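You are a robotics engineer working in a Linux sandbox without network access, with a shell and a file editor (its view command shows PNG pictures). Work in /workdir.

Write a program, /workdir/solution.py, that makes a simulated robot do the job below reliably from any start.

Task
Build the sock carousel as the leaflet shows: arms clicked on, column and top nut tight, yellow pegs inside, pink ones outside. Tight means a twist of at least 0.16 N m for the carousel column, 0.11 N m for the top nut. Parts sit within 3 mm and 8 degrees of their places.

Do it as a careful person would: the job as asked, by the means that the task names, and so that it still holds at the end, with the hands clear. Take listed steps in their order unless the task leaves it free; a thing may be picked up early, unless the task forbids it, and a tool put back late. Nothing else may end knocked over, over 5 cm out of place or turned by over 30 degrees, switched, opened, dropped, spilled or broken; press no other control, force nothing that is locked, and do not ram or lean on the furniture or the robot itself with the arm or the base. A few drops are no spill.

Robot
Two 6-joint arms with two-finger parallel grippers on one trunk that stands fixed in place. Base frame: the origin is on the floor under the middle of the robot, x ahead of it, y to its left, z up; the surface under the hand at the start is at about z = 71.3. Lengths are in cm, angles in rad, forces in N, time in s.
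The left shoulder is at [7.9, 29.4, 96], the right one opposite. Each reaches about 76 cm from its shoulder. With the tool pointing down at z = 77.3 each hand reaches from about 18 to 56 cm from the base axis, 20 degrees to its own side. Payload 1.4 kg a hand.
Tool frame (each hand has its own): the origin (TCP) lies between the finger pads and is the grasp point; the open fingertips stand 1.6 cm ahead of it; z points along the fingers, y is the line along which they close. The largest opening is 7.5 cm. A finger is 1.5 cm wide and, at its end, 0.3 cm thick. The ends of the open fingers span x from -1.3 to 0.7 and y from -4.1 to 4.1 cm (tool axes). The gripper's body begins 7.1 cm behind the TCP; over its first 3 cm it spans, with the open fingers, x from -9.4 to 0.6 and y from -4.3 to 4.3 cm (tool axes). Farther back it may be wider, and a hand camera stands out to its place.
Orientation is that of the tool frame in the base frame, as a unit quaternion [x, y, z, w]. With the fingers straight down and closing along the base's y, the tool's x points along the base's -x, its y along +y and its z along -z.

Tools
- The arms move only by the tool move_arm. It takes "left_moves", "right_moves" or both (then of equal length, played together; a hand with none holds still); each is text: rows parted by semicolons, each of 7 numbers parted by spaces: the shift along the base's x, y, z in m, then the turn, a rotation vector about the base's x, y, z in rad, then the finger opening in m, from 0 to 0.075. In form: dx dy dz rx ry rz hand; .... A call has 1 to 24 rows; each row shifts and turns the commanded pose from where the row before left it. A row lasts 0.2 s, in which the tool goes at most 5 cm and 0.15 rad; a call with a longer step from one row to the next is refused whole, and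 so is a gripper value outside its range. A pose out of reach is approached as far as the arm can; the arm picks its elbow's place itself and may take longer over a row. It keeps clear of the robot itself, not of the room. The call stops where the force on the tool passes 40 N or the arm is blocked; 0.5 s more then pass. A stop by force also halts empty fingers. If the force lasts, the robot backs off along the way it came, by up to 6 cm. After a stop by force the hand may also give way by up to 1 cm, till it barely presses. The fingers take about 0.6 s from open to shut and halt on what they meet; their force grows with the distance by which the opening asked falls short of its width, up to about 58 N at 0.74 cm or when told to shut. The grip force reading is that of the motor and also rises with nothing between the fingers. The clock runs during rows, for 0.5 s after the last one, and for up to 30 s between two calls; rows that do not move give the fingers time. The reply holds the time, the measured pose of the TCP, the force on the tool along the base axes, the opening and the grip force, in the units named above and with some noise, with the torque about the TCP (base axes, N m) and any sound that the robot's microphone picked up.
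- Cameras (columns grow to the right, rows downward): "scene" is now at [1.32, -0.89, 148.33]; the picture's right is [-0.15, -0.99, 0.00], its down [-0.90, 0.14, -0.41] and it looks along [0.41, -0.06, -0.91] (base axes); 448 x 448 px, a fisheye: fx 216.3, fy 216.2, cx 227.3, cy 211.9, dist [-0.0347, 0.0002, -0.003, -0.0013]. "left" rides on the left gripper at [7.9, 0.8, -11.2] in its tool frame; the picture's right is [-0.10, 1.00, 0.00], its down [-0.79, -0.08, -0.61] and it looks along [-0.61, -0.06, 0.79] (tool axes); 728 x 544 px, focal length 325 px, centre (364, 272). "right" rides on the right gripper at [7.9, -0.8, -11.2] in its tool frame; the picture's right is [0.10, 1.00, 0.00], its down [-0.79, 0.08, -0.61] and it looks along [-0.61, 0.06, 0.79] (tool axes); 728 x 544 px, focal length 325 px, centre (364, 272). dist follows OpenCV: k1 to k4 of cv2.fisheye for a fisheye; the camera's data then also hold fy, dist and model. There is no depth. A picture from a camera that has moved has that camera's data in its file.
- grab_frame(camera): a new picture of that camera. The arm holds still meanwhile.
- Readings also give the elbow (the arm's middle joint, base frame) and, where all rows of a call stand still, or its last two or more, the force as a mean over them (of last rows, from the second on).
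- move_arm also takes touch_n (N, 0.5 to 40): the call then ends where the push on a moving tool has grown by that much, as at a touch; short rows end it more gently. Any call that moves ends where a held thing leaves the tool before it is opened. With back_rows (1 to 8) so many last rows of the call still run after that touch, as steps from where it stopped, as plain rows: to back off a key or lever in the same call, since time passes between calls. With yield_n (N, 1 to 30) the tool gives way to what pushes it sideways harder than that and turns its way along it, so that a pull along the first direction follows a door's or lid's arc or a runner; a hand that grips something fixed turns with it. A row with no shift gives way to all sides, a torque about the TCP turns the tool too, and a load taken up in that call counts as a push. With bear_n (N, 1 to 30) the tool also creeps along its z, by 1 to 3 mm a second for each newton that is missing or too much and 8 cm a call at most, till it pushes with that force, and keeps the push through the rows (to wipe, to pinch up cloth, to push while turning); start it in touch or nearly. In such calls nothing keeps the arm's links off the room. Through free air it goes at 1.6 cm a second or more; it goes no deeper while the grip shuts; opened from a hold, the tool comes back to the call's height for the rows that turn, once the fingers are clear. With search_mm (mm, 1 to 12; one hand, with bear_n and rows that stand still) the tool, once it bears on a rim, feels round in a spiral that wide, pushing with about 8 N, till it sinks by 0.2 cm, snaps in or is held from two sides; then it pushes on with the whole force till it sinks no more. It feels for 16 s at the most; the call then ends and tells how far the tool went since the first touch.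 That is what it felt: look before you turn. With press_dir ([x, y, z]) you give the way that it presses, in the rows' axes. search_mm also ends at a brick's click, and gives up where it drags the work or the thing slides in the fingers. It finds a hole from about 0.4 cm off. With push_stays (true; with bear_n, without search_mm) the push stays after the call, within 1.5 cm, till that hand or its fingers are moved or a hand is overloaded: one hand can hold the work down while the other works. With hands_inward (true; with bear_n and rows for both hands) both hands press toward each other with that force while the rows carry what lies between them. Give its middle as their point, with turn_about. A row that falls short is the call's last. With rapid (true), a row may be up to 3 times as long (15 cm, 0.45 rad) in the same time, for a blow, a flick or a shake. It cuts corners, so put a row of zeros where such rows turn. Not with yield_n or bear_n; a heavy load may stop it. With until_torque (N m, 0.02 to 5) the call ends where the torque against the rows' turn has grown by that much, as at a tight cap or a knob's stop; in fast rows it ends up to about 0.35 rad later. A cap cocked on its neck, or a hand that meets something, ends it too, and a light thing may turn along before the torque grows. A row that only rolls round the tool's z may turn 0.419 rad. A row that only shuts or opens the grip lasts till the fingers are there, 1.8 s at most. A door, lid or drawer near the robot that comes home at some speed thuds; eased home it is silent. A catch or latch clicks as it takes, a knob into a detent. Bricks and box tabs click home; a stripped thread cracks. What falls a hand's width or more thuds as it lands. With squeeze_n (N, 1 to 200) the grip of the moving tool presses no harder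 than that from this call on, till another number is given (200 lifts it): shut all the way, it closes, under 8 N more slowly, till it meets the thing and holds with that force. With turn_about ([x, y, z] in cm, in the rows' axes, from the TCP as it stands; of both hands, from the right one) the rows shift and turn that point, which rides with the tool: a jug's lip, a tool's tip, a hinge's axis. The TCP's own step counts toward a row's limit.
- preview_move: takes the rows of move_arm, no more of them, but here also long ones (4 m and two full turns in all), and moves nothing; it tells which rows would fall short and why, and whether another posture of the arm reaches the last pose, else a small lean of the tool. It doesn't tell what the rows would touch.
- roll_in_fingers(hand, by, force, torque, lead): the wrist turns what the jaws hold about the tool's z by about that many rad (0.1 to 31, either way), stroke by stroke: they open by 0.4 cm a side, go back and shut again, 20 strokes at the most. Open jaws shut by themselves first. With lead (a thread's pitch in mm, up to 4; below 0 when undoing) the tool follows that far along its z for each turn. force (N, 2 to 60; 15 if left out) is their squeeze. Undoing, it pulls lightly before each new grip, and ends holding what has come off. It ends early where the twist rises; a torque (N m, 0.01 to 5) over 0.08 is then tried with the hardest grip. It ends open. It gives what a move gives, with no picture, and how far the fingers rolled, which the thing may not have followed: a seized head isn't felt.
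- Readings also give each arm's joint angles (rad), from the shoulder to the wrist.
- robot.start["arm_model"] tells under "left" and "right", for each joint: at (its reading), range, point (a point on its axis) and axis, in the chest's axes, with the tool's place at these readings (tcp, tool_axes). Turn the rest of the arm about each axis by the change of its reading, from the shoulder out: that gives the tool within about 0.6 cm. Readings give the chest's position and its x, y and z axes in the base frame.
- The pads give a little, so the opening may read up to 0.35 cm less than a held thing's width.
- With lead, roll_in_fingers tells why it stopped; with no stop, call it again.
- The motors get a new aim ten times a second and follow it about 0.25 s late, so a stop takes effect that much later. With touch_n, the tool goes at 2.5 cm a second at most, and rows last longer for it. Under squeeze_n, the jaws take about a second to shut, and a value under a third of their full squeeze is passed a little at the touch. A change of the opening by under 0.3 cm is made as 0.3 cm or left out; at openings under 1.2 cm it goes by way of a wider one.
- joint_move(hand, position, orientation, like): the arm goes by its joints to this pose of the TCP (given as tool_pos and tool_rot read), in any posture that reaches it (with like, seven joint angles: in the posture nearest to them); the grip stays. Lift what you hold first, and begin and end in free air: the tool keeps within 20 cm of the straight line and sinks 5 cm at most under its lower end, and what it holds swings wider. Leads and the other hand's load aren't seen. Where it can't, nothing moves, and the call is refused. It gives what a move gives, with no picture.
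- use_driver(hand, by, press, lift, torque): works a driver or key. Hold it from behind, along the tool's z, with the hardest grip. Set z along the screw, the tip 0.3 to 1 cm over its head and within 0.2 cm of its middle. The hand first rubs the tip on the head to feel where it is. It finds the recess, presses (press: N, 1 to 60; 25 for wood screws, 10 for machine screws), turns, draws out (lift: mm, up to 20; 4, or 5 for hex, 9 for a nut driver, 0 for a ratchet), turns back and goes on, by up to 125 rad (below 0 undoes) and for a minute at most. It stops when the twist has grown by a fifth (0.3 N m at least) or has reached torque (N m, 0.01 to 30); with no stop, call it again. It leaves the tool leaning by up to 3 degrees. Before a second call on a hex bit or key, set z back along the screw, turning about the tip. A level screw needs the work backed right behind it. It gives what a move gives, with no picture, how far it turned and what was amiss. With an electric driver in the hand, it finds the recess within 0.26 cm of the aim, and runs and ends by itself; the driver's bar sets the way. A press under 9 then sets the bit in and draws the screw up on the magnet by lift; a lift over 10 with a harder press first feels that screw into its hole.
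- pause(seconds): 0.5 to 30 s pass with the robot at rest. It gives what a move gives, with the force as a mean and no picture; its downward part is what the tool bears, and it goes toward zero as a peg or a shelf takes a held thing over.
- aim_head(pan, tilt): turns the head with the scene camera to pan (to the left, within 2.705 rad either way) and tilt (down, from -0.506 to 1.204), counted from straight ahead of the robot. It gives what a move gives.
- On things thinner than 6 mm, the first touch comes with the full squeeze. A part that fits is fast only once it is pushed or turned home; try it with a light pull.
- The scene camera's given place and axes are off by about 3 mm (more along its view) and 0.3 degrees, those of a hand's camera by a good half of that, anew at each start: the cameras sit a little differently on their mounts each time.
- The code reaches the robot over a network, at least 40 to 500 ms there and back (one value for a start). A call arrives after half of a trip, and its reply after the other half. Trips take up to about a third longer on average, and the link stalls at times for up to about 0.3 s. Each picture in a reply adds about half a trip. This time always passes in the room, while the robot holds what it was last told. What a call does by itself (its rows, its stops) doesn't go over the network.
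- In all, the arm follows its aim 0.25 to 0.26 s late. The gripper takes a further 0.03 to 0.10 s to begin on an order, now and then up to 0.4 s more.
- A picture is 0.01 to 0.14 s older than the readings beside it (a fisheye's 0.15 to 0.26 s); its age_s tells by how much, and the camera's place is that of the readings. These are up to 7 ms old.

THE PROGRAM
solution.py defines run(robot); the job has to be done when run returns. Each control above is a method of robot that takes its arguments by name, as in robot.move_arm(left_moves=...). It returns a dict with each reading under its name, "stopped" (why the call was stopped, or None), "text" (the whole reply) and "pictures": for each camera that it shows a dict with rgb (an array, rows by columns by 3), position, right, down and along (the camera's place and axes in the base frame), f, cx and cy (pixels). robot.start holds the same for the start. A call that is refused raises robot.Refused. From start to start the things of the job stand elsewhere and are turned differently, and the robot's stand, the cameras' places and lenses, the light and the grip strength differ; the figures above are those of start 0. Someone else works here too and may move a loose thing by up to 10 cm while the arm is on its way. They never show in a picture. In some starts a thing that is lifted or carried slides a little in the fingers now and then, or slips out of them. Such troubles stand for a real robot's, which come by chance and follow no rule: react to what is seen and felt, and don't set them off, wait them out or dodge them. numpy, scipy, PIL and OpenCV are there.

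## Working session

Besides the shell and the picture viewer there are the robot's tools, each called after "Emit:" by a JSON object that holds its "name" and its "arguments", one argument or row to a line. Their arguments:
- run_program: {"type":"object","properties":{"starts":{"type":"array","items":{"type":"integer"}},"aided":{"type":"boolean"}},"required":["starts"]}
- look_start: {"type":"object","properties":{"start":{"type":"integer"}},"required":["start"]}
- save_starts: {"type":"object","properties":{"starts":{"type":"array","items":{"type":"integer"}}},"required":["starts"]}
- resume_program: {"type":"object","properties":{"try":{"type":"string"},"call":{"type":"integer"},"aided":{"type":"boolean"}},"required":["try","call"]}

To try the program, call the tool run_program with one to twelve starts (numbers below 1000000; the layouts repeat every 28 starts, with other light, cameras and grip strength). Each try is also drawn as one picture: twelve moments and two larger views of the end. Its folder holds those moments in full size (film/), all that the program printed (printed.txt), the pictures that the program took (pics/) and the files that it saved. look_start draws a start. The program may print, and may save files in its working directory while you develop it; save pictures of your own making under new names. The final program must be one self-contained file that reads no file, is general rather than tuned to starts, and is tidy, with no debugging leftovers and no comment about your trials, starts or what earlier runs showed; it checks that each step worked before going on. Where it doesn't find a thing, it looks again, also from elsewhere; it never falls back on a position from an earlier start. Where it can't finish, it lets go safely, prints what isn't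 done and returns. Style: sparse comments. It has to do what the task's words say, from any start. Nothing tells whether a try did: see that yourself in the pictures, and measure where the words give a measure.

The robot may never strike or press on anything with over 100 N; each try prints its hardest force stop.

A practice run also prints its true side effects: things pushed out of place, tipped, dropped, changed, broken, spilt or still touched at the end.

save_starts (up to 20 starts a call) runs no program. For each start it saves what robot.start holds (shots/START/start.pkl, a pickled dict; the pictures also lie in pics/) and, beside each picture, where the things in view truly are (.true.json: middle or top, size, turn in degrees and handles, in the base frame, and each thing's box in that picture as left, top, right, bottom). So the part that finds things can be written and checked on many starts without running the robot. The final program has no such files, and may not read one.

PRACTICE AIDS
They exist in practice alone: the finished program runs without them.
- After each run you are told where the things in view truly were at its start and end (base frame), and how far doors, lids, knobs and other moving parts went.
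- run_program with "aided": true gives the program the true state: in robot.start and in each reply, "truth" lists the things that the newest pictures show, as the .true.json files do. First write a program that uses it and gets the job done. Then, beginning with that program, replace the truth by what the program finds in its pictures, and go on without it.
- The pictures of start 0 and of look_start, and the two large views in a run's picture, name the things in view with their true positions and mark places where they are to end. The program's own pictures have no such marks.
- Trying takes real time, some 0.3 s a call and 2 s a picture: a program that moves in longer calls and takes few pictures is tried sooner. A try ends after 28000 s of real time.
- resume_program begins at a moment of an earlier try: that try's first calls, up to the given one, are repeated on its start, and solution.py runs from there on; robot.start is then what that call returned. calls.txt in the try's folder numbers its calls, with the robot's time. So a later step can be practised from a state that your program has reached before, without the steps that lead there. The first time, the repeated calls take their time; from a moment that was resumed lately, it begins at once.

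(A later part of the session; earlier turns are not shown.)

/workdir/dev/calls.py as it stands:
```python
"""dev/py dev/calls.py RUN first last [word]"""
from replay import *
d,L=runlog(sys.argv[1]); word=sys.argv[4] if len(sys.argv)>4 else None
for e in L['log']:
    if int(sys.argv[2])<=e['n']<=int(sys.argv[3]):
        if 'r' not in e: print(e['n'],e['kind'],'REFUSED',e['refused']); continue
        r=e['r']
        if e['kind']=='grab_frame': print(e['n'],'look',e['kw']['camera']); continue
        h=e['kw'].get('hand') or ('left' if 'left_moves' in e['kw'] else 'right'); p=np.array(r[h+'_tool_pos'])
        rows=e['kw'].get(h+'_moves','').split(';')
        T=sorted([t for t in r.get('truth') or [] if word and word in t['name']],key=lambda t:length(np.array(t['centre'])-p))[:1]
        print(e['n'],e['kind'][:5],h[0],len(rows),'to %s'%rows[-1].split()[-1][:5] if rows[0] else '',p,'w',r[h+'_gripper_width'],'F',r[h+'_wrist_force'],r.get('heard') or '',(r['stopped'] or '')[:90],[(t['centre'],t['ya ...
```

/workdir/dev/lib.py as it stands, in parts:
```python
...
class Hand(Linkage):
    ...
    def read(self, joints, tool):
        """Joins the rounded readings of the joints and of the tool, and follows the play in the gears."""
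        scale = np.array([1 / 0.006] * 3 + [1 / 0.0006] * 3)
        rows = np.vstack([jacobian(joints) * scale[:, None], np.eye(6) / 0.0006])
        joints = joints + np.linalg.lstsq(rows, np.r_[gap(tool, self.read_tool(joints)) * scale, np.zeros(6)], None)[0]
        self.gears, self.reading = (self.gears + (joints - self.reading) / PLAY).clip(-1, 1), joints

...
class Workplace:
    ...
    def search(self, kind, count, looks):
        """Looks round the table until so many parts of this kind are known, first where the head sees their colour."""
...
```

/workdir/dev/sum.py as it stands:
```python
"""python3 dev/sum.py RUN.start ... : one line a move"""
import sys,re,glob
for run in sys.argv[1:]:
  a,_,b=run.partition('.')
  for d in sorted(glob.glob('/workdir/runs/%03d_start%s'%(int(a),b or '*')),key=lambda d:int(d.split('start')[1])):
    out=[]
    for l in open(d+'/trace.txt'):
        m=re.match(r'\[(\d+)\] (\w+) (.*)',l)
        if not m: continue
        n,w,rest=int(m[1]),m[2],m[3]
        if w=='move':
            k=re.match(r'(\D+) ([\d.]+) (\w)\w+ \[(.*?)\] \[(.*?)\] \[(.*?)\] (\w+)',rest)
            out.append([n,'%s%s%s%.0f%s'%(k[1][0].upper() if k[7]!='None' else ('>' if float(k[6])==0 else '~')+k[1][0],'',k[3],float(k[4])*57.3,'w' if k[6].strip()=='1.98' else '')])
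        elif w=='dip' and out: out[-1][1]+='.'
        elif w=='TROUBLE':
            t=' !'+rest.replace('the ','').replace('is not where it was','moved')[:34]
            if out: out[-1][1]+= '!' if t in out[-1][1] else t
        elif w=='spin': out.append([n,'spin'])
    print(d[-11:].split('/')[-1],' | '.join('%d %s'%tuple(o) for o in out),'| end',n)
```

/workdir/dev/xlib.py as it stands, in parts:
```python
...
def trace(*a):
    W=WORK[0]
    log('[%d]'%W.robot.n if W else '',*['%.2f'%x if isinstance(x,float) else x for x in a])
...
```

```bash
cd /workdir && cat dev/src/e_space.py
```

```text
# ---------------------------------------------------------------- free space

def skin(solid, sides, spacing):
    """Points over the side faces of a lofted solid."""
    levels, points = solid.reshape(-1, sides, 3), []
    for low, high in zip(levels, levels[1:]):
        for outline in np.linspace(low, high, int(np.ceil(abs(high[0, 2] - low[0, 2]) / spacing)) + 1):
            for a, b in zip(outline, np.roll(outline, -1, 0)):
                points.append(np.linspace(a, b, int(np.ceil(length(b - a) / spacing)), endpoint=False))
    points = np.vstack(points)
    return points[np.unique(np.round(points / (0.4 * spacing)), axis=0, return_index=True)[1]]


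def cloud(shape, spacing):
    return np.vstack([skin(solid, (solid[:, 2] == solid[0, 2]).sum(), spacing) for solid in shape.solids])


def box_points(low, high, spacing):
    ticks = [np.linspace(a, b, int(np.ceil((b - a) / spacing)) + 1) for a, b in zip(low, high)]
    points = np.stack(np.meshgrid(*ticks), -1).reshape(-1, 3)
    return points[((points == low) | (points == high)).any(1)]


FINGER_POINTS = {side: np.vstack([skin(solid, 4, spacing) for solid, spacing in zip(finger.solids, (0.6, 0.8, 1.1, 1.6))])
                 for side, finger in FINGERS.items()}
BODY_POINTS = np.vstack([box_points((-10.3, -5, -8.6), (0.6, 5, -5.9), 1.7),
                         carry(pose([8.6, 0, -12], -0.66 * Y), box_points((-1.25, -2.1, -1.25), (1.25, 2.1, 1.25), 1.4)),
                         np.linspace((-1, 0, -13), (7, 0, -12), 6),
                         *[ring(3.2, z, 8) - 4.4 * X for z in (-11, -14, -17)]])
MOTOR_POINTS = box_points((-10.5, -3.2, -4.5), (3.2, 3.2, 2.3), 3.5)
GUARDED_POINTS = np.vstack([(9.6, 0, -11.5), *(np.linspace((0.2, 3.9 * side, 1.3), (x, 6 * side, -6.3), 4)
                                               for side in (-1, 1) for x in (0.3, -8.9))])
SIGHT_LINES = np.linspace([(7.9, 0, -17), (7.9, 0, -13.6)], (1.5, 0, -2), 14).reshape(-1, 3)
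BALL = 4 * np.array([X, -X, Y, -Y, -Z])
WIDE = 7.5
TRUNK = np.array([16.2, 43.5, 86.5])
CHEST = Shape().solid(oblong(15.6, 42, 0), oblong(15.6, 42, 85.3))
MARGINS = (0.1, 0.3, 0.6, 1.0, 2.0)


def hand_points(opening, *more):
    return np.vstack([points + side * opening / 2 * Y for side, points in FINGER_POINTS.items()] + [BODY_POINTS, *more])


def pad_points(opening):
    return np.vstack([points[points[:, 1] == 0][::2] + side * opening / 2 * Y for side, points in FINGER_POINTS.items()])


def arm_points(links, points):
    limbs = [carry(links[3], BALL)] + [point(links[2], share * FOREARM * Z)[..., None, :] + BALL for share in (0.4, 0.7)]
    return np.concatenate([carry(links[-1], points), carry(links[4], MOTOR_POINTS)] + limbs, -2)


class Heights:
    """The height of whatever stands on each spot, widened by each of MARGINS."""
    STEP, CORNER, SIZE = 0.2, np.array([-20.0, -95.0]), (600, 900)

    def __init__(self, ground, bodies=()):
        self.top = ground.copy()
        for shape, frame in bodies:
            for solid in shape.solids:
                points = carry(frame, solid)
                cells = (points[:, :2] - self.CORNER) / self.STEP
                low = np.floor(cells.min(0)).astype(int).clip(0, np.array(self.SIZE) - 1)
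                patch = self.top[low[0]:int(cells[:, 0].max()) + 2, low[1]:int(cells[:, 1].max()) + 2]
                mask = np.zeros(patch.shape, np.uint8)
                if mask.size:
                    cv2.fillConvexPoly(mask, cv2.convexHull(np.int32((cells - low)[:, ::-1] * 16)), 1, cv2.LINE_8, 4)
                    patch[mask > 0] = np.maximum(patch[mask > 0], points[:, 2].max())
        self.layers = np.array([cv2.dilate(self.top, cv2.getStructuringElement(
            cv2.MORPH_ELLIPSE, (2 * int(margin / self.STEP + 0.1) + 1,) * 2)) for margin in MARGINS])

    @classmethod
    def ground(cls, room, arms):
        spots = np.dstack(np.meshgrid(*map(np.arange, cls.SIZE), indexing='ij')) * cls.STEP + cls.CORNER
        table, sheet = ((spots - frame[:2, 3]) @ frame[:2, :2] for frame in (room.table, room.leaflet))
        top = np.where((table[..., 0] < room.low[0] - 8) | (table[..., 1] > room.high[1] + 2), TABLE + 5, TABLE)
        leaning = (sheet[..., 0] > -0.4) & (sheet[..., 1] > -LEAFLET_HALF - 0.5)
        slope = TABLE + np.minimum(0.7 + LEAFLET_TOP / LEAFLET_DEPTH * sheet[..., 0], 30)
        top[leaning] = np.maximum(top, slope)[leaning]
        top[(table[..., 0] > room.high[0] - 0.5) | (table[..., 1] < room.low[1] + 0.5)] = 250
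        top[(np.abs(spots) < TRUNK[:2]).all(-1)] = TRUNK[2]
        for arm in arms:
            top[length(spots - arm.shoulder[:2, 3]) < 8.5] = 101.5
        top[length(spots) < 8.5] = 250
        return np.float32(top)

    def free(self, points):
        """For each of MARGINS, which of the points keep clear by it."""
        cells = np.round((points[..., :2] - self.CORNER) / self.STEP).astype(int).clip(0, np.array(self.SIZE) - 1)
        index = cells[..., 0] * self.SIZE[1] + cells[..., 1]
        for margin, layer in zip(MARGINS, self.layers):
            top = layer.ravel()[index]
            yield margin, points[..., 2] > top + np.where(top > TABLE, margin, min(margin, 0.1))

    def clearance(self, points):
        """The largest of MARGINS by which a set of points keeps clear, or 0; over the last two axes."""
        return np.max([margin * free.all(-1) for margin, free in self.free(points)], 0)

    def crowding(self, points):
        return sum((~free).sum(-1) / margin for margin, free in self.free(points))

    def arm_clearance(self, arm, joints, points):
        """Like clearance, for a whole arm. The robot also refuses poses that meet its trunk by its own reckoning."""
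        links, allowed = arm.links(np.nan_to_num(joints)), arm.leeway(joints) > 0
        if (links[-1][..., 0, 3] < 34).any():
            allowed &= (np.abs(carry(arm.read_tool(np.nan_to_num(joints)), GUARDED_POINTS)) > TRUNK + [1, 1, 0.5]).any(-1).all(-1)
        return self.clearance(arm_points(links, points)) * allowed


# ---------------------------------------------------------------- ways to hold a part

@dataclass
class Grips:
    """Tool poses in a part's frame, with the width held and the lean away from straight above."""
    frames: np.ndarray
    widths: np.ndarray
    leans: np.ndarray
    costs: np.ndarray

    def __getitem__(self, index):
        return Grips(self.frames[index], self.widths[index], self.leans[index], self.costs[index])

    def __add__(self, other):
        return Grips(*map(np.concatenate, zip(vars(self).values(), vars(other).values())))

    def leaning(self, least, most):
        return self[np.abs(np.degrees(self.leans) - (least + most) / 2) < (most - least) / 2 + 0.5]

    def openings(self, play):
        return np.minimum(self.widths + play * (self.widths > 0), WIDE)


def pinches(place, width, leans, floor=-9.0, pad=(-0.2, 0, 0.7), turn=0.0, cost=0.0):
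    """Grips that put a spot of the pads on place; the fingertips stay above floor."""
    leans = np.radians(leans)
    frames = pose(place, turn * Z) @ about(Y, PI - leans) @ pose(-np.array(pad))
    frames[:, 2, 3] += np.maximum(0, floor - carry(frames, FINGERS[1].solids[0])[..., 2].min(1))
    return Grips(frames, np.full(len(leans), width), leans, cost + 0.5 * leans ** 2)


def touches(leans, rolls):
    """Grips that put the lowest spot of the shut fingertips on the origin."""
    leans, rolls = np.radians(list(product(leans, rolls))).T
    frames = about(Y, PI - leans) @ about(Z, rolls)
    tips = carry(frames, oblong(0.57, 0.3, 1.6, -0.13))
    share = np.exp(-20 * tips[..., 2:])
    frames[:, :3, 3] = -(share * tips).sum(1) / share.sum(1)
    return Grips(frames, 0 * leans, leans, 0.5 * leans ** 2)


def lying_pinches(leans, turn, z=4.65, widths=(1.98, 1.38), cost=0.0):
    """Fingertip grips on a peg that lies on either of its sides; with no turn they point toward its tip."""
    grips = []
    for (rest, _, _), width in zip(PEG_RESTS[1:], widths):
        frame = shifted(lying_at(PEGS['pink'], rest, 0, np.zeros(3)), -TABLE * Z)
        grips.append(pinches(point(frame, z * Z) * (X + Y), width, leans, 0.2, TIPS, heading(-frame[:3, 2]) + turn, cost))
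        grips[-1].frames = inverse(frame) @ grips[-1].frames
    return grips[0] + grips[1]


def edge_pinches(tilt):
    """Fingertip grips on the upper edge of an arm that is tilted so about its length."""
    grips = sum((pinches((x, 0, 0.55), ARM_TOP, [0, 20, 40], pad=TIPS, turn=turn) for x in (-2, 2) for turn in (0, PI)), NO_GRIPS)
    return replace(grips, frames=pose(ARM_TOP / 2 * Z, -tilt * X) @ grips.frames)


def variants(kind, frame):
    """The poses that are the same to a gripper."""
    return frame @ about(Z, yaws(1 if kind is ARM else 2 if kind in PEGS.values() else 36, 2 * PI))


FLAT_LEANS = [-30, -15, 0, 10, 20, 30, 40, 46, 52, 57]
PEG_LEANS = [-30, -15, 0, 10, 20, 30, 40, 50, 60]
SIDE_LEANS = [side * lean for side in (-1, 1) for lean in (30, 40, 50, 60, 68, 75, 90, 102, 115, 130)]
CROSS_LEANS = [side * lean for side in (-1, 1) for lean in (50, 70, 90, 110, 130)]
TIPS = (-0.1, 0, 1.2)
NO_GRIPS = touches([0], [0])[:0]
PEG_GRIPS = (pinches((0, 0, 4.8), 1.38, PEG_LEANS, PEG_NECK + 0.35)
             + pinches((0, 0, 4.8), 1.98, PEG_LEANS, PEG_NECK + 0.35, turn=PI / 2, cost=2.5))
PEG_GRIPS.costs += np.minimum(4 * (PEG_GRIPS.leans - 0.25) ** 2, 2.5) + 3 * (PEG_GRIPS.leans < 0)
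COLUMN_GRIPS = pinches((0, 0, 7.0), 2.85, [0], pad=(0, 0, 0.8)) + pinches((0, 0, 5.5), 2.85, SIDE_LEANS, pad=(-0.4, 0, 0.6))
HUB_GRIPS, NUT_GRIPS = pinches((0, 0, 0.5), 5.8, FLAT_LEANS, 0.2), pinches((0, 0, 1.0), 2.85, FLAT_LEANS, 0.5)
ARM_GRIPS = pinches((PIN_HOLE + 0.2, 0, 0.5), 1.8, FLAT_LEANS, 0.2)
REVERSE_GRIPS = pinches((PIN_HOLE + 0.8, 0, 0.5), 1.8, FLAT_LEANS, 0.2, turn=PI, cost=0.9)
RAISING = lying_pinches([-32, -27], PI) + lying_pinches([42, 47, 52, 57], 0, cost=5)
# grips for fitting a part: the camera sees both the part and its slot
GRIPS = {COLUMN: COLUMN_GRIPS.leaning(0, 90), HUB: HUB_GRIPS.leaning(0, 57), NUT: NUT_GRIPS.leaning(0, 57),
         ARM: ARM_GRIPS.leaning(-30, 52) + REVERSE_GRIPS.leaning(0, 52),
         **dict.fromkeys(PEGS.values(), PEG_GRIPS.leaning(-15, 60) + lying_pinches([-32, -27], PI, cost=3))}
# grips for moving a part about on the table
CARRIES = {COLUMN: sum((pinches((0, 0, z), 2.85, CROSS_LEANS, pad=TIPS, cost=0.7) for z in (2.2, 4.5, 6.8)), COLUMN_GRIPS),
           HUB: HUB_GRIPS + pinches((-0.45, 0, 0.7), 5.75, FLAT_LEANS[-4:], 0.2, TIPS, cost=0.7),
           NUT: NUT_GRIPS + pinches((-0.3, 0, 1.5), 2.75, FLAT_LEANS[-6:] + [62], 0.5, TIPS, cost=0.7),
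           ARM: sum([pinches((x, 0, 0.5), 1.8, FLAT_LEANS[1::2], 0.2, turn=turn) for x in (-1.5, 1, 3.8) for turn in (0, PI)]
                    + [pinches((4.3 * side, 0, 0.6), 1.8, FLAT_LEANS[-4:], 0.2, TIPS, PI * (side > 0), 0.7) for side in (-1, 1)],
                    ARM_GRIPS + REVERSE_GRIPS),
           **dict.fromkeys(PEGS.values(), RAISING + lying_pinches([0, 25], 0) + lying_pinches([0, 25, 47, 57], PI)
                           + lying_pinches([0, 20, 35, 47, 57], PI / 2, PEG_TOP / 2, (PEG_TOP, PEG_TOP), 3))}
END_GRIPS = sum((pinches((x, 0, 0.5), 1.8, FLAT_LEANS, 0.2, turn=turn) for x in (-4.1, 4.1) for turn in (0, PI)), NO_GRIPS)
EDGE_GRIPS = edge_pinches(-PI / 2) + edge_pinches(PI / 2)
PEG_CARRIES = sum((pinches((0, 0, 4.95), width, [59, 63, 66], PEG_NECK, TIPS, turn, 1 + turn / 2)
                   for width, turn in ((1.38, 0), (1.98, PI / 2))), replace(PEG_GRIPS, costs=0.3 * PEG_GRIPS.costs))
# how a standing peg comes to rest between the pads: its turn and its width there
PEG_HOLDS = [(0, 1.38), (PI / 2, 1.98), (1, 2.3), (-1, 2.3)]
TOUCHES = touches([0], [0]) + touches([15, 30, 40, 46, 52], [0, -60, 60])
LONG_TOUCHES = TOUCHES + touches([46, 52, 57], [-90, 90])
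FLAT_TOUCHES = LONG_TOUCHES + touches([65, 72, 79], [-90, -60, 60, 90])
STRADDLES = pinches((2, 0, 0.2), 2.4, [-15, 0, 15, 30, 45]) + pinches((2, 0, 0.2), 2.4, [-15, 0, 15, 30, 45], turn=PI)


@dataclass
class Handle:
    """Where and how the shut fingertips drag a part, by how much at most, and the share of their way that it follows."""
    spots: np.ndarray
    grips: Grips
    spans: tuple
    share: float = 1.0
    push: float = 2.5
    hooks: bool = False
    cost: float = 3.0
    upright: bool = True


HANDLES = {HUB: [Handle(np.array([HUB_TOP * Z]), TOUCHES, (3, 6, 9, 12)), Handle(ring(0.9, HUB_TOP + 0.3, 6), LONG_TOUCHES, (3,), 0.6)],
           NUT: [Handle(ring(2.0, NUT_TOP - 0.4, 12), LONG_TOUCHES, (3, 6), push=0.8, hooks=True),
                 Handle(ring(0.7, NUT_TOP, 8), LONG_TOUCHES, (3,), 0.4)],
           ARM: [Handle(np.array([(0, 2.4, 0.55), (0, -2.4, 0.55), (6.4, 0, 0.55), (-6.4, 0, 0.55)]), LONG_TOUCHES, (4, 7, 10),
                        push=0.8, hooks=True),
                 Handle(np.outer(list(PEG_HOLES.values()), X) + ARM_TOP * Z, TOUCHES, (3, 6), cost=6)],
           **dict.fromkeys(PEGS.values(), [Handle(np.array([PEG_TOP * Z]), FLAT_TOUCHES, (6,), push=1.5, cost=15),
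                                           Handle(ring(0.5, 3, 4), FLAT_TOUCHES, (3,), 0.6, 1.5, cost=8, upright=False)])}


@dataclass
class Move:
    """Carrying a part with one grip from source to target; index is its slot, unless it is only set down again."""
    cost: float
    part: Part
    hand: 'Hand'
    grip: Grips
    source: np.ndarray
    target: np.ndarray
    index: int = None
    spin: float = 0.0
    handle: Handle = None

    @property
    def way(self):
        return self.handle.share * (self.target - self.source)[:3, 3]

    def settled(self, width):
        """This move, after the pads have turned a standing peg so that it shows this width."""
        planned, askew = heading(self.grip.frames[0, :3, 1]) - PI / 2, gap(self.source, self.part.frame)[5]
        turn, width = min(PEG_HOLDS, key=lambda hold: abs(hold[1] - 0.08 - width) + 0.05 * abs(wrap(hold[0] - planned - askew, PI)))
        back = about(Z, wrap(planned - turn, PI))
        grip = replace(self.grip, frames=inverse(back) @ self.grip.frames, widths=np.array([width]))
        return replace(self, grip=grip, source=self.source @ back, target=self.target @ back)
```

```bash
cd /workdir && cat dev/src/f_hand.py
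```

```text
# ---------------------------------------------------------------- moving a hand

FRICTION = np.array([0.0075, 0.019, 0.011, 0.0095, 0.0125, 0.0125])
STIFFNESS = np.array([70, 70, 60, 10, 10, 10])
PLAY = np.array([0.003, 0.003, 0.002, 0.002, 0.003, 0.003])
SCATTER = np.array([0.0018, 0.004, 0.0035, 0.003, 0.002, 0.0015])
SHOULDER = np.eye(6)[1]
JOINT_SETS = np.array(list(np.ndindex((2,) * 6)))[1:]


def jacobian(joints):
    """How each joint moves the tool, in cm and rad."""
    frames = chain(joints)
    axes = np.stack([frame[..., :3, :3] @ axis for frame, axis in zip(frames, AXES)], -2)
    arms = np.stack([frames[-1][..., :3, 3] - frame[..., :3, 3] for frame in frames[:-1]], -2)
    return np.swapaxes(np.concatenate([np.cross(axes, arms), axes], -1), -1, -2)


def bend(joints, force):
    """The lead with which the soft joints make the tool press with this force."""
    return np.asarray(force) / 100 @ jacobian(joints)[..., :3, :] / STIFFNESS


@dataclass
class Load:
    """A part in the fingers; seat is its pose in the tool frame, taken is that pose as of the pick or the last slip."""
    kind: Kind
    seat: np.ndarray
    taken: np.ndarray
    width: float
    move: Move

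    @property
    def points(self):
        return carry(self.seat, cloud(self.kind.shape, 0.8))


class Hand(Linkage):
    """One arm in motion. Its joints stop short of their aim, so the aim runs ahead by a lead for each direction."""

    def __init__(self, robot, name):
        super().__init__(name, robot.start)
        self.robot, self.told, self.anchored, self.heard = robot, WIDE, False, ''
        self.reading, self.gears = np.zeros(6), np.zeros(6)
        self.load, self.last_held, self.failures = None, np.full(3, -100.0), []
        self.note(robot.start)
        self.aim = self.reading
        self.leads = self.usual_leads = np.array([-FRICTION, FRICTION])

    def note(self, reply):
        self.reply = reply
        self.heard += str(reply.get('heard') or '')
        self.read(self.from_reading(reply[self.name + '_joint angles']), read_pose(reply, self.name))
        self.width = reply[self.name + '_gripper_width']
        self.force = np.array(reply.get(self.name + '_mean force', reply[self.name + '_wrist_force']))
        self.torque = np.array(reply[self.name + '_torque'])
        if self.load:
            self.last_held = self.here[:3, 3]

    def read(self, joints, tool):
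        """Joins the rounded readings of the joints and of the tool, and follows the play in the gears."""
        scale = np.array([1 / 0.006] * 3 + [1 / 0.0006] * 3)
        rows = np.vstack([jacobian(joints) * scale[:, None], np.eye(6) / 0.0006])
        joints = joints + np.linalg.lstsq(rows, np.r_[gap(tool, self.read_tool(joints)) * scale, np.zeros(6)], None)[0]
        self.gears, self.reading = (self.gears + (joints - self.reading) / PLAY).clip(-1, 1), joints

    @property
    def joints(self):
        return self.reading + self.errors[24:] * self.gears

    @property
    def here(self):
        return self.tool(self.joints)

    def look(self):
        shot = self.robot.grab_frame(camera=self.name)['pictures'][self.name]
        self.read(self.reading, camera_pose(shot) @ inverse(self.mount))
        return self.develop(shot)

    def develop(self, shot):
        camera = self.here @ self.lens()
        grey = shot['rgb'][470:530, 280:460].reshape(-1, 3).mean(0)
        picture = Picture(shot['rgb'], camera, shot['f'], (shot['cx'] - 0.5, shot['cy'] - 0.5), grey)
        picture.view = View(self, self.reading, self.gears, camera)
        picture.cover_hand(self.here, self.width)
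        return picture

    def send(self, aims, opening=None, **options):
        """Plays the aims as rows; tells whether all of them ran."""
        if np.isnan(aims).any():
            raise Trouble('the %s hand does not reach so far' % self.name)
        self.told = self.told if opening is None else min(opening, WIDE)
        while len(aims):
            stops = np.vstack([self.aim, aims])
            tools = self.read_tool(stops)
            steps = gap(tools[1:], tools[:-1]) / (3 if options.get('rapid') else 1)
            counts = np.maximum(length(steps[:, :3]) / 4.5, length(steps[:, 3:]) / 0.14).astype(int) + 2
            aims = np.vstack([np.linspace(a, b, count)[1:] for a, b, count in zip(stops, stops[1:], counts)])
            batch, aims = np.vstack([self.aim, aims[:24]]), aims[24:]
            tools = self.read_tool(batch)
            rows = gap(tools[1:], tools[:-1]) * [0.01, 0.01, 0.01, 1, 1, 1]
            text = '; '.join(' '.join('%.6f' % value for value in (*row, self.told / 100)) for row in rows)
            self.aim = batch[-1]
            self.note(self.robot.move_arm(**{self.name + '_moves': text}, **options))
            if self.reply['stopped']:
                self.aim, self.anchored = self.reading, False
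                return False
            if 'out of reach' in self.reply['text']:
                self.anchor()
        return True

    def lead_along(self, path, slack=0.0015):
        aims, aim, at = [], self.joints + (self.aim - self.joints).clip(*self.leads), self.joints
        for stop in path:
            moves = np.abs(stop - at) > slack
            aim = np.where(moves, stop + np.where(stop > at, self.leads[1], self.leads[0]), aim)
            at = np.where(moves, stop, at)
            aims.append(aim)
        return np.array(aims)

    def follow(self, path, push=0.0, opening=None, way=-Z, **options):
        """Takes the tool along a path of joints, pressing along way with push; the fingers move first."""
        aims = np.clip(self.lead_along(path) + bend(path, push * way), self.low, self.high)
        if opening is not None and abs(min(opening, WIDE) - self.told) > 0.05:
            aims = np.vstack([self.aim, aims])
        return self.send(aims, opening, **options)

    def paced(self, start, end, pace):
        tools = self.read_tool(np.linspace(start, end, 9))
        steps = gap(tools[1:], tools[:-1])
        count = 8 * max(length(steps[:, :3]).max() / pace, length(steps[:, 3:]).max() / (0.03 * pace + 0.005))
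        return np.linspace(start, end, int(count) + 2)[1:]

    def swing(self, *stops, pace=4.0, **options):
        stops = [self.joints, *stops]
        return self.follow(np.vstack([self.paced(a, b, pace) for a, b in zip(stops, stops[1:])]), **options)

    def line(self, target, pace):
        """Joints that take the tool straight toward target, as far as the arm reaches."""
        start = self.tool(self.joints)
        step = gap(target, start)
        count = int(max(length(step[:3]) / pace, length(step[3:]) / 0.12)) + 1
        path = self.joints_for(nudge(start, np.outer(np.arange(count + 1) / count, step)))
        path = path[np.cumprod(self.leeway(path) > -0.02) > 0]
        return path[1:] if len(path) > 1 else self.joints[None]

    def slide(self, target, pace=1.5, **options):
        return self.follow(self.line(target, pace), **options)

    def lift(self, height, pace=1.5):
        """Straight up as far as the arm reaches, and the rest by the shoulder."""
        path = self.line(shifted(self.here, height * Z), pace)
        rest = (height + (self.here - self.tool(path[-1]))[2, 3]) / self.slopes(UPRIGHT)[2, 1]
        self.follow(np.vstack([path, self.paced(path[-1], path[-1] + rest * SHOULDER, pace)]))

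    def stay(self, rows, opening=None, **options):
        return self.send(np.tile(self.aim, (rows, 1)), opening, **options)

    def relax(self):
        """Takes the strain off the joints, so that nothing springs when the fingers open."""
        self.send(np.tile(self.joints + self.leads.mean(0), (2, 1)))

    def step_to(self, goal, least=0.0015):
        """A short step in free air, from which the leads are learnt. No aim stays where its joint is about to slip."""
        start, goal = self.joints, goal.clip(self.low + FRICTION, self.high - FRICTION)
        aims = self.lead_along(np.vstack([self.paced(start, goal, 0.8), goal, goal]), least)
        rest = goal + (aims[-1] - goal).clip(*(self.leads + np.outer([0.4, -0.4], FRICTION)))
        if not self.send(np.vstack([aims, rest]).clip(self.low, self.high)):
            raise Trouble('the %s hand has met something' % self.name)
        if 'out of reach' not in self.reply['text']:
            sent, moved = (np.outer([-1, 1], end - start) > least for end in (goal, self.joints))
            leads = self.leads + 0.6 * (goal - self.joints).clip(-0.01, 0.01) * sent
            self.leads = leads.clip(np.outer([-1.4, 0.6], FRICTION) - 0.007, np.outer([-0.6, 1.4], FRICTION) + 0.007)
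            self.usual_leads = self.usual_leads + 0.12 * (self.leads - self.usual_leads) * (sent & moved)

    def settle(self, target, within=0.1, tries=4):
        goal = self.line(target, 2.0)[-1]
        for _ in range(tries):
            miss = gap(self.tool(goal), self.here)
            if length(miss[:3]) + 4 * length(miss[3:]) > within + 0.02:
                self.step_to(goal)

    def slopes(self, tip):
        """How each joint moves a frame that rides on the tool."""
        return lever(self.here[:3, :3] @ tip[:3, 3]) @ both(self.base(self.errors)[:3, :3]) @ jacobian(self.joints)

    def miss(self, tip, rim, hover, weights):
        """How far tip is from hovering over rim so that the shoulder alone lowers it in, weighted along rim's axes."""
        way = self.slopes(tip)[:3, 1] / self.slopes(tip)[2, 1]
        weight = weights @ both(rim[:3, :3]).T
        weight[:, 2] -= weight[:, :2] @ way[:2] * bool(hover)
        return weight @ gap(shifted(rim, hover * way), self.here @ tip), weight @ self.slopes(tip)

    def trim(self, *aim, tries=4):
        """Takes out the miss with those joints that do it most exactly."""
        for _ in range(tries):
            miss, slopes = self.miss(*aim)
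            if length(miss) < 0.8:
                break
            steps = np.linalg.pinv(slopes * JOINT_SETS[:, None]) @ miss
            left = ((steps @ slopes.T - miss) ** 2).sum(1) + JOINT_SETS @ (length(slopes.T) * SCATTER) ** 2
            self.step_to(self.joints + steps[left.argmin()], 1e-4)

    def dip(self, tip, depth):
        """Lowers tip by the shoulder alone."""
        self.follow(self.joints - np.outer([0.5, 1, 1], depth / self.slopes(tip)[2, 1] * SHOULDER))

    def land(self, target):
        """Lowers the tool through target step by step until the load bears on something; gives its height over target."""
        for height in np.arange((self.here - target)[2, 3] - 0.3, -1.3, -0.3):
            before = self.here
            self.slide(shifted(target, height * Z))
            trace('   land', height, (self.here - target)[2, 3], self.force)
            if (before - self.here)[2, 3] < 0.12 and (self.here - target)[2, 3] > height + 0.35 * (height > 0.1):
                break
        self.relax()
        return (self.here - target)[2, 3]

    def points(self):
        return hand_points(self.width, self.load.points) if self.load else hand_points(self.width)

    def holds(self):
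        return bool(self.load) and -0.5 < self.width - self.load.width < 0.35

    def check_load(self):
        if not self.holds():
            raise Trouble('the %s is not held properly' % self.load.kind.name)

    def anchor(self):
        """Makes the aim known again after the robot has moved it by itself."""
        tool = self.read_tool(self.reading)
        self.aim, self.anchored = self.reading, False
        with suppress(self.robot.Refused):
            self.note(self.robot.joint_move(hand=self.name, position=list(tool[:3, 3]), like=list(self.to_reading(self.aim)),
                                            orientation=list(Rotation.from_matrix(tool[:3, :3]).as_quat())))
            self.anchored = True
```

```bash
cd /workdir && python3 dev/sum.py 66 | cut -c1-260 | head -120
```

```text
066_start56 43 ~cl90 | 66 ~al10 | 85 Cl75.. | 207 >hl52 | 217 ~nl40 | 239 >hl52 | 248 Hl40. | 284 Al20. | 312 Al0. | 342 ~al10 | 362 Al10. | 388 ~al10 | 408 Al-15. | 439 Nl10. | 553 Yr40. | 584 spin | 594 Yl20. | 625 Yr30. | 660 spin | 671 Yr50. | 740 Pl20. | 
066_start57 43 ~cr-90 | 63 Cr60.. | 190 Hr20. | 221 Ar20. | 246 Al40 !arm moved  | 255 Al10. | 290 Ar10. | 328 ~ar30 | 346 Ar20.... | 420 Nr40. | 532 Yr20. | 563 Yr30. | 593 Yr30. | 621 Yr-15. | 654 Pr20. | 682 spin | 691 Pr10. | 727 Pl20. | 758 Pr40. | end 79
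066_start58 45 ~al10 | 66 Cl75. | 177 Hr40. | 212 Al0. | 243 Al40. | 278 Al0. !arm has not stayed in its place  | 315 ~ar10 | 338 Al20. !no hand can take hold of arm  !arm is not to be seen !!!!!!!!!!! | 875 spin | 885 spin | 892 spin | 899 Al46 !arm moved  | 
066_start59 45 ~yr10 | 66 ~pr0 | 86 ~yr20 | 107 Cr68. | 211 Hr10. | 244 Ar10. | 273 Ar20 !no free way for right arm  | 295 Ar20. | 332 Ar20. | 365 Ar-30. !arm does not click  | 413 ~ar-30 | 440 Ar20. !right hand has met something  | 476 spin | 487 >ar15 | 498 
066_start60 42 ~cl102 | 63 Cl60. | 160 Hl20. | 194 Al10. | 221 Al10. | 252 Al0. | 290 >ar46 | 302 spin | 312 Ar40. | 351 Nl30. | 460 Yl10 !left arm was stopped: stopped in r | 476 Yl20. | 511 Yr30 !yellow peg moved  | 515 Yr50. | 548 Yr40. !no hand can take ho
066_start61 45 ~ar10 | 65 ~pr10 | 86 ~pr-30w | 106 Cr75... | 226 Hr46. | 255 Ar10. | 286 Ar10. | 337 Ar20. | 366 >ar0 !arm moved  | 373 Ar20. | 410 Nr30. | 518 Yr10. | 550 Yr10. | 577 Yr20. | 605 Yr10. | 632 Pr10. | 666 Pr20. | 702 Pr10. | 737 Pr0. | end 772
066_start62 42 ~al30 | 67 ~al10 | 87 ~cl-40 !column moved  | 93 ~ar20 !arm moved  | 98 ~ar30 | 121 ~cl-60 | 143 Cr75. | 248 Hl46. | 280 Al10. | 305 Ar30. | 339 spin | 349 Ar30.. | 388 ~ar10 | 406 Al0. | 441 ~nl46 | 466 Nl20. | 570 Yl20. | 599 Yr50.. | 674 Yr50
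066_start64 44 ~pr20 !pink peg moved  | 46 ~cr-70 | 65 Cl75..... | 225 Hr30. | 258 Ar20. | 285 Ar10. | 316 Ar0. | 344 Ar20. | 380 Nr20. | 485 Yr20. | 515 Yr30. | 547 Yr10. | 573 Yr20..... | 657 Pr10. | 694 Pr10. | 725 Pr20. | 761 spin !carousel moved  | 777 Pr
066_start76 42 ~al10 | 64 Cr68.. | 180 Hl30. | 214 Al20. | 239 Al0. | 264 Al30. | 288 >ar57 !arm does not follow fingertips  | 302 >ar52 | 311 >ar52 !arm does not follow fingertips  | 318 >ar52 !arm does not follow fingertips  | 325 >ar52 !arm does not follow 
066_start80 44 ~cl-50 | 69 Cl0. | 169 ~al10 | 189 Hl30. | 224 Al20. | 253 Al10.. | 322 Al0. | 346 spin | 353 Al10. | 380 ~yl60 | 400 >nl57 | 409 Nl46. | 521 Yl20. | 556 Yl10. | 589 Yr30. | 626 ~yr47w | 651 ~yl0w | 676 ~yr52w | 697 spin | 706 Yl10. | 737 Pl10. 
066_start81 43 ~yl10 | 65 ~cl-75 | 85 Cr68..... !column does not come in line  | 241 Cl0. | 335 Hl10. | 368 Al10. | 401 Ar40. | 434 Ar40. | 465 ~al10 | 492 spin | 499 Al-15. | 544 >nl46 | 553 Nl52....... | 728 Yl10 !yellow peg moved  | 730 Yl30. | 764 Yl20. | 
066_start82 45 ~ar-15 | 63 ~yr30 | 84 ~cl-68 | 108 Cl75... | 231 Hl30. | 257 Al20. | 289 Al10. | 313 Al0. | 342 >ar40 | 352 >ar30 | 360 Ar10.. | 424 >nr57 | 433 Nr52. | 541 Yl10. | 572 Yr20. | 599 Yr40. | 636 Yr40w. | 674 Pr20. | 707 Pl20. | 743 Pl30. | 781 sp
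```

```bash
cd /workdir && grep -h "move arm" runs/06[0-6]_start*/trace.txt | awk '{for(i=1;i<=NF;i++) if($i=="left"||$i=="right"){print $(i+1),$(i+2), ($(i+4)=="None"?"carry":"fit")}}' | sort | uniq -c | sort -k1 -n -r | head -50
```

```text
     32 [0.17] [0.02] fit
     30 [0.17] [0.02] carry
     27 [0.52] [0.14] carry
     24 [0.35] [0.96] fit
     20 [0.] [0.] fit
     18 [0.35] [0.06] fit
     16 [0.91] [0.41] carry
     12 [0.] [0.] carry
     11 [0.52] [1.04] fit
     11 [0.35] [0.06] carry
     10 [0.17] [0.92] fit
      8 [0.7] [0.24] fit
      8 [-0.26] [0.03] fit
      7 [0.52] [0.14] fit
      6 [0.8] [0.32] carry
      5 [0.26] [0.03] carry
      4 [0.99] [0.49] carry
      4 [0.7] [1.14] fit
      3 [0.7] [0.24] carry
      2 [0.] [0.9] fit
      2 [0.8] [0.32] fit
      2 [-0.52] [0.14] carry
      2 [-0.26] [0.03] carry
      1 [0.8] [1.22] fit
      1 [0.52] [1.04] carry
      1 [0.35] [0.96] carry
      1 [-0.52] [0.14] fit
```

```bash
cd /workdir && awk -F'[][]' '$2>=270 && $2<=296' runs/066_start59/trace.txt | cut -c1-200; echo ......; awk -F'[][]' '$2>=365 && $2<=476' runs/066_start59/trace.txt | cut -c1-200 | grep -v "land\|search"
```

```text
   [273] met 0.77/69 0.95/231 dz 0.00 spun [-0.06 -0.03  0.08] [-1.6  3.5 40.8] [(-49.0, 4)] 
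[273] inspect arm 0 0.03 met 0.99 122.00 colour 0.95 1.00
[273] unseen 0
[273] move arm 3.05 right [0.35] [0.96] [1.8] 3 [ 35.19 -28.73  74.5 ]
[275] confirm arm 0.99 142.00 0.91 1.00 [ 0.1   0.02  0.04 -0.    0.    0.01] [ 0.    0.01 -0.01]
[277] confirm arm 0.99 178.00 0.90 1.00 [-0.16 -0.06 -0.   -0.    0.   -0.01] [ 0.  0. -0.]
[279] pick miss [0.05 0.09 0.09 0.   0.   0.  ]
[281] TROUBLE no free way for the right arm 
[284]    held 0.98 176.00 [3.38 0.02 0.81]
[287]    land 0.45 0.52 [-0.9 -0.7  1.8]
[288]    land 0.15 0.18 [ 0.1 -0.1  1.6]
[289]    land -0.15 0.00 [-0.6  0.   2.9]
[290]    land -0.45 -0.05 [-1.8 -1.3  4.5]
[291] set down [([45.6, -18.0, 74.5], -180.0, 0, 74.0)]
[295] move arm 3.39 right [0.35] [0.96] [1.8] 3 [ 45.08 -17.85  74.5 ]
......
   [365] met 0.84/88 0.91/401 dz 0.00 spun [-0.01  0.03 -0.07] [-0.5 -0.4 44. ] [(-46.0, 0)] 
[365] inspect arm 2 0.02 met 0.99 132.00 colour 0.95 0.96
[365] unseen 0
[365] move arm 3.17 right [-0.52] [0.14] [1.8] 1 [ 30.54 -29.16  74.49]
[367] confirm arm 0.99 124.00 1.00 1.00 [-0.1   0.03 -0.13  0.   -0.   -0.  ] [ 0.   -0.    0.01]
[369] confirm arm 0.99 101.00 0.99 0.77 [ 0.04  0.03 -0.01  0.    0.    0.  ] [-0.    0.   -0.01]
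[370] pick miss [ 0.25  0.04  0.05 -0.   -0.01  0.  ]
[374]    held 0.62 36.00 [-4.1  -0.06 -0.17]
   [374] met 0.84/50 0.84/417 dz -0.05 spun [-0.01  0.01 -0.12] [ 0.   0.1 43.9] [(-46.0, 0)] SKEW seen 0.3 true 1 ERR arm lean -30 along -0.13 prior -0.23 lat 0.13
[374]    miss [ 5.88 -6.56 -4.4  -0.39 -0.47  5.13]
[376]    held 0.75 34.00 [-3.9  -0.07 -0.75]
   [376] met 0.83/54 0.85/415 dz -0.00 spun [-0.02  0.04  0.  ] [-0.1  0.1 44.2] [(-46.0, 0)] SKEW seen -0.7 true 0 ERR arm lean -30 along -0.79 prior -0.79 lat 0.11
[376]    miss [-7.08 -1.55 -0.37  0.15  7.04  1.51]
[382]    held 0.82 33.00 [-3.91 -0.09 -0.75]
   [382] met 0.43/29 0.91/403 dz 0.00 spun [-0.02  0.04  0.  ] [ 1.8 -0.8 44.2] [(-46.0, 0)] SKEW seen 0.5 true 2 ERR arm lean -30 along -0.54 prior -0.54 lat 0.03
[382]    miss [ 1.6   1.26  0.14 -0.92 -0.69 -1.2 ]
[387]    held 0.83 34.00 [-3.91 -0.09 -0.74]
   [387] met 0.71/31 0.90/399 dz -0.03 spun [-0.03  0.09  0.01] [ 1.5 -0.7 44.5] [(-46.0, 0)] SKEW seen -1.0 true 0 ERR arm lean -30 along -0.59 prior -0.59 lat 0.03
[387]    miss [-0.95 -0.31 -0.52 -0.18 -0.26  0.64]
[388] dip 0.68 [-0.9 -1.9  2.7] [([33.5, -3.2, 86.1], 134.0, 19, 84.0)]
   [389] met 0.75/31 0.89/447 dz -0.04 spun [-0.02  0.08  0.05] [ 1.9 -0.6 44.5] [(-45.0, 0)] SKEW seen -1.2 true -1 ERR arm lean -30 along -0.61 prior -0.61 lat 0.06
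[389] sunk 0.67 [0.   0.   0.05] [-0.18 -0.18 -0.67]
[389] square [ 0.    0.    0.    3.02 -0.6   5.02] [-0.9 -1.9  2.7]
   [392] met 0.64/32 0.88/447 dz -0.04 spun [ 0.    0.07 -0.01] [ 1.8 -0.6 44.2] [(-46.0, 0)] SKEW seen 0.1 true 2 ERR arm lean -30 along -0.54 prior -0.55 lat 0.15
[392] square [ 0.    0.    0.    3.53 -1.29  1.44] [-1.8 -5.   0.2]
[393] push 6 [0.3 0.4 8.8] 
[394] push 12 [-0.7  4.9 10.9] 
[395] push 17 [-0.7 -0.5 17.3] 
[396] push 22 [-1.   5.2 20.2] 
[397] push 27 [-2.4  2.1 28.2] 
[398] push 32 [-0.3  3.8 26. ] 
[399] TROUBLE the arm does not click 
[403]    held 0.74 36.00 [-4.14 -0.08 -0.2 ]
[409] set down [([49.2, -18.0, 75.1], -89.0, 7, 74.0)]
[413] move arm 1.68 right [-0.52] [0.14] [1.8] None [ 48.59 -17.93  74.5 ]
[415] confirm arm 0.99 114.00 1.00 1.00 [-0.12  0.22 -0.07 -0.   -0.    0.01] [ 0.    0.01 -0.04]
[417] confirm arm 0.99 144.00 1.00 1.00 [ 0.22 -0.1   0.1  -0.    0.   -0.  ] [-0.01 -0.02  0.09]
[418] pick miss [ 0.03 -0.   -0.13  0.01  0.   -0.  ]
[423]    held 0.86 147.00 [ 2.64 -0.1   3.99]
[431] set down [([35.3, -56.5, 78.8], 177.0, 110, 74.0)]
[440] move arm 3.26 right [0.35] [0.96] [1.8] 1 [ 31.28 -56.94  74.5 ]
[442] confirm arm 0.99 142.00 1.00 1.00 [ 0.17 -0.18  0.02 -0.    0.    0.  ] [ 0.    0.   -0.01]
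[444] confirm arm 0.99 178.00 1.00 1.00 [-0.21  0.1   0.05  0.    0.    0.  ] [-0.04 -0.01  0.05]
[445] pick miss [ 0.06 -0.04 -0.03  0.    0.   -0.  ]
[449]    held 0.99 171.00 [ 3.17 -0.01  0.9 ]
   [449] met 0.86/65 0.90/258 dz -0.15 spun [-0.    0.01 -0.04] [ 0.1 -0.4 44.8] [(-45.0, 0)] SKEW seen -0.9 true -1 ERR arm lean 20 along 0.01 prior -0.07 lat 0.12
[449]    miss [ 0.78 -6.76 -3.54 -0.44 -0.01  5.74]
[451]    held 0.97 171.00 [ 3.17 -0.01  0.9 ]
   [451] met 0.86/88 0.90/257 dz -0.09 spun [ 0.07 -0.04 -0.  ] [ 0.  -0.4 44.5] [(-45.0, 0)] SKEW seen 0.3 true 0 ERR arm lean 20 along -0.09 prior -0.18 lat 0.14
[451]    miss [-0.7  -0.14 -1.81 -0.1  -0.04  0.01]
[456]    held 0.99 171.00 [ 3.17 -0.02  0.9 ]
   [456] met 0.84/95 0.89/275 dz -0.08 spun [ 0.08 -0.03  0.  ] [-0.  -0.3 44.8] [(-45.0, 0)] SKEW seen -3.2 true -3 ERR arm lean 20 along -0.11 prior -0.19 lat 0.12
[456]    miss [ 0.09  0.97  0.12  0.08 -0.17  0.48]
[457] dip 0.79 [-1.2 -2.3  0.7] [([33.7, -2.9, 86.4], 132.0, 179, 85.8)]
   [458] met 0.87/140 0.94/248 dz -0.03 spun [-0.   -0.05 -0.03] [-0.2 -0.5 46.8] [(-43.0, 0)] SKEW seen -5.3 true -5 ERR arm lean 20 along -0.17 prior -0.26 lat 0.09
[458] sunk 0.77 [-0.03  0.03  0.03] [-0.04  0.05 -0.77]
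[458] square [ 0.    0.    0.    1.39 -0.75  5.21] [-1.2 -2.3  0.7]
   [461] met 0.84/159 0.92/252 dz -0.06 spun [ 0.05 -0.01  0.01] [-0.1 -0.3 42.2] [(-48.0, 0)] SKEW seen -2.0 true -1 ERR arm lean 20 along -0.05 prior -0.13 lat 0.09
[461] square [ 0.    0.    0.    0.93 -0.28  2.12] [-2.9 -2.7  0.9]
[462] TROUBLE the right hand has met something 
[466]    held 0.13 171.00 [3.08 0.03 0.89]
[472] set down [([51.7, -25.3, 78.1], 149.0, 120, 74.0)]
[476] spin 1.05
```

```bash
cd /workdir && dev/py dev/calls.py 66.59 456 466 2>&1 | cut -c1-420
```

```text
456 look right
457 move_ r 3 to 0.000 [34.9  -3.56 88.09] w 1.69 F [-1.2, -2.3, 0.7]   []
458 look right
459 move_ r 6 to 0.000 [35.1  -3.36 88.07] w 1.69 F [-1.4, -1.5, 1.4]   []
460 move_ r 5 to 0.000 [35.05 -3.48 88.05] w 1.69 F [-2.9, -2.7, 0.9]   []
461 look right
462 move_ r 5 to 0.000 [35.4  -3.07 88.83] w 1.68 F [0.7, -0.8, 1.7]  stopped in row 5 (right hand): the force on the tool passed its limit at 151 N (the readin []
463 move_ r 7 to 0.000 [35.01 -3.42 92.18] w 1.68 F [-0.3, 0.1, -2.0]   []
464 joint r 1  [34.95 -3.42 92.13] w 1.68 F [-1.1, 0.5, -0.3]   []
465 move_ r 12 to 0.000 [ 48.   -23.73  79.21] w 1.68 F [0.0, 0.3, 0.4]   []
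466 look right
```

```bash
cd /workdir && grep -n "PIN_TOP\|HUB_TOP =" dev/src/b_shapes.py | head -3; python3 - <<'E'
import glob,re
rows=[]
for f in sorted(glob.glob('runs/06*_start*/trace.txt')+glob.glob('runs/05*_start*/trace.txt')):
    L=open(f).read().splitlines(); kind=None
    for i,l in enumerate(L):
        m=re.match(r'\[(\d+)\] move (\w+)',l)
        if m: kind=m.group(2)
        if kind=='arm' and '] dip ' in l:
            nxt=L[i+1:i+25]
            sq=[x for x in nxt[:4] if '] square' in x]
            if not sq: continue
            sunk=[x for x in nxt if '] sunk' in x][0].split()[2]
            pushes=[]
            for x in L[i+1:i+40]:
                if '] push ' in x: pushes.append(x)
                if '] seated' in x or 'TROUBLE' in x: break
            m=re.search(r'\(\[([^\]]*)\], (\S+), (\d+)',l)
            rows.append((f[5:16],l.split()[0],l.split()[2],sunk,m.group(1).split(',')[2] if m else None,m.group(3) if m else None,len(pushes),'snap' in ''.join(pushes)))
import numpy as np
ok=[r for r in rows if r[-1]]
print(len(ok),'dip',np.percentile([float(r[2]) for r in ok],[0,10,50,90,100]),'sunk',np.percentile([float(r[3]) for r in ok],[0,10,50,90,100]),'z',np.percentile([float(r[4]) for r in ok if r[4]],[0,10,50,90,100]))
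for r in rows:
    if not r[-1]: print(r)
E
```

```text
80:HUB_TOP, PIN_TOP, PIN_RADIUS = 1.2, 2.1, 1.95
103:        shape.solid(oblong(0.4, 0.4, HUB_TOP, x, y), oblong(0.4, 0.4, PIN_TOP - 0.1, x, y),
104:                    oblong(0.3, 0.3, PIN_TOP, x, y), creases=[1] * shown, outline=shown)
188 dip [0.36  0.617 0.72  0.833 0.92 ] sunk [0.15  0.537 0.7   0.78  0.86 ] z [86.4 86.4 86.6 87.1 87.4]
('056_start19', '[350]', '0.77', '0.61', ' 86.3', '178', 6, False)
('056_start19', '[405]', '0.80', '0.81', ' 86.3', '179', 6, False)
('056_start19', '[639]', '0.92', '0.93', ' 86.5', '178', 6, False)
('056_start19', '[702]', '0.73', '0.84', ' 86.6', '178', 6, False)
('056_start19', '[761]', '0.77', '0.91', ' 86.5', '178', 6, False)
('056_start19', '[818]', '0.94', '0.94', ' 86.5', '179', 6, False)
('056_start19', '[867]', '0.89', '0.88', ' 86.6', '178', 6, False)
('056_start19', '[913]', '0.87', '0.88', ' 86.5', '178', 6, False)
('056_start19', '[987]', '0.79', '0.83', ' 86.7', '179', 6, False)
('059_start0/', '[379]', '0.54', '0.39', ' 86.9', '2', 6, False)
('059_start26', '[865]', '0.76', '0.73', ' 86.6', '178', 6, False)
('059_start26', '[914]', '0.92', '0.92', ' 86.6', '178', 6, False)
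('059_start26', '[951]', '0.81', '0.76', ' 86.7', '178', 6, False)
('059_start26', '[989]', '0.98', '0.95', ' 86.5', '179', 6, False)
('059_start26', '[1029]', '0.78', '0.80', ' 86.7', '178', 6, False)
('059_start26', '[1067]', '0.89', '0.88', ' 86.6', '179', 6, False)
('059_start26', '[1138]', '0.75', '0.61', ' 86.8', '177', 6, False)
('059_start26', '[1329]', '0.88', '0.70', ' 86.7', '178', 6, False)
('061_start48', '[228]', '0.88', '0.82', ' 86.3', '179', 6, False)
('061_start48', '[307]', '0.80', '0.65', ' 86.4', '178', 6, False)
('061_start48', '[368]', '0.78', '0.73', ' 86.5', '177', 6, False)
('061_start48', '[413]', '0.74', '0.66', ' 86.6', '178', 6, False)
('061_start48', '[475]', '0.89', '0.83', ' 86.4', '178', 6, False)
('061_start48', '[524]', '0.82', '0.80', ' 86.6', '177', 6, False)
('061_start48', '[563]', '0.82', '0.77', ' 86.4', '178', 6, False)
('061_start48', '[654]', '0.83', '0.74', ' 86.8', '178', 6, False)
('061_start48', '[692]', '1.01', '0.84', ' 86.7', '177', 6, False)
('061_start48', '[766]', '0.80', '0.68', ' 87.0', '175', 6, False)
('061_start48', '[807]', '0.98', '0.65', ' 86.8', '175', 6, False)
('061_start48', '[891]', '0.99', '1.23', ' 86.4', '1', 6, False)
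('061_start48', '[948]', '0.91', '0.75', ' 86.7', '3', 6, False)
('061_start48', '[1005]', '0.89', '0.88', ' 86.5', '3', 6, False)
('061_start48', '[1049]', '0.85', '0.83', ' 86.6', '4', 6, False)
('061_start48', '[1226]', '0.90', '0.99', ' 86.3', '2', 6, False)
('061_start48', '[1293]', '0.91', '1.26', ' 86.4', '3', 6, False)
('066_start59', '[388]', '0.68', '0.67', ' 86.1', '19', 6, False)
('066_start59', '[457]', '0.79', '0.77', ' 86.4', '179', 0, False)
('066_start59', '[536]', '0.75', '0.83', ' 86.4', '179', 6, False)
```

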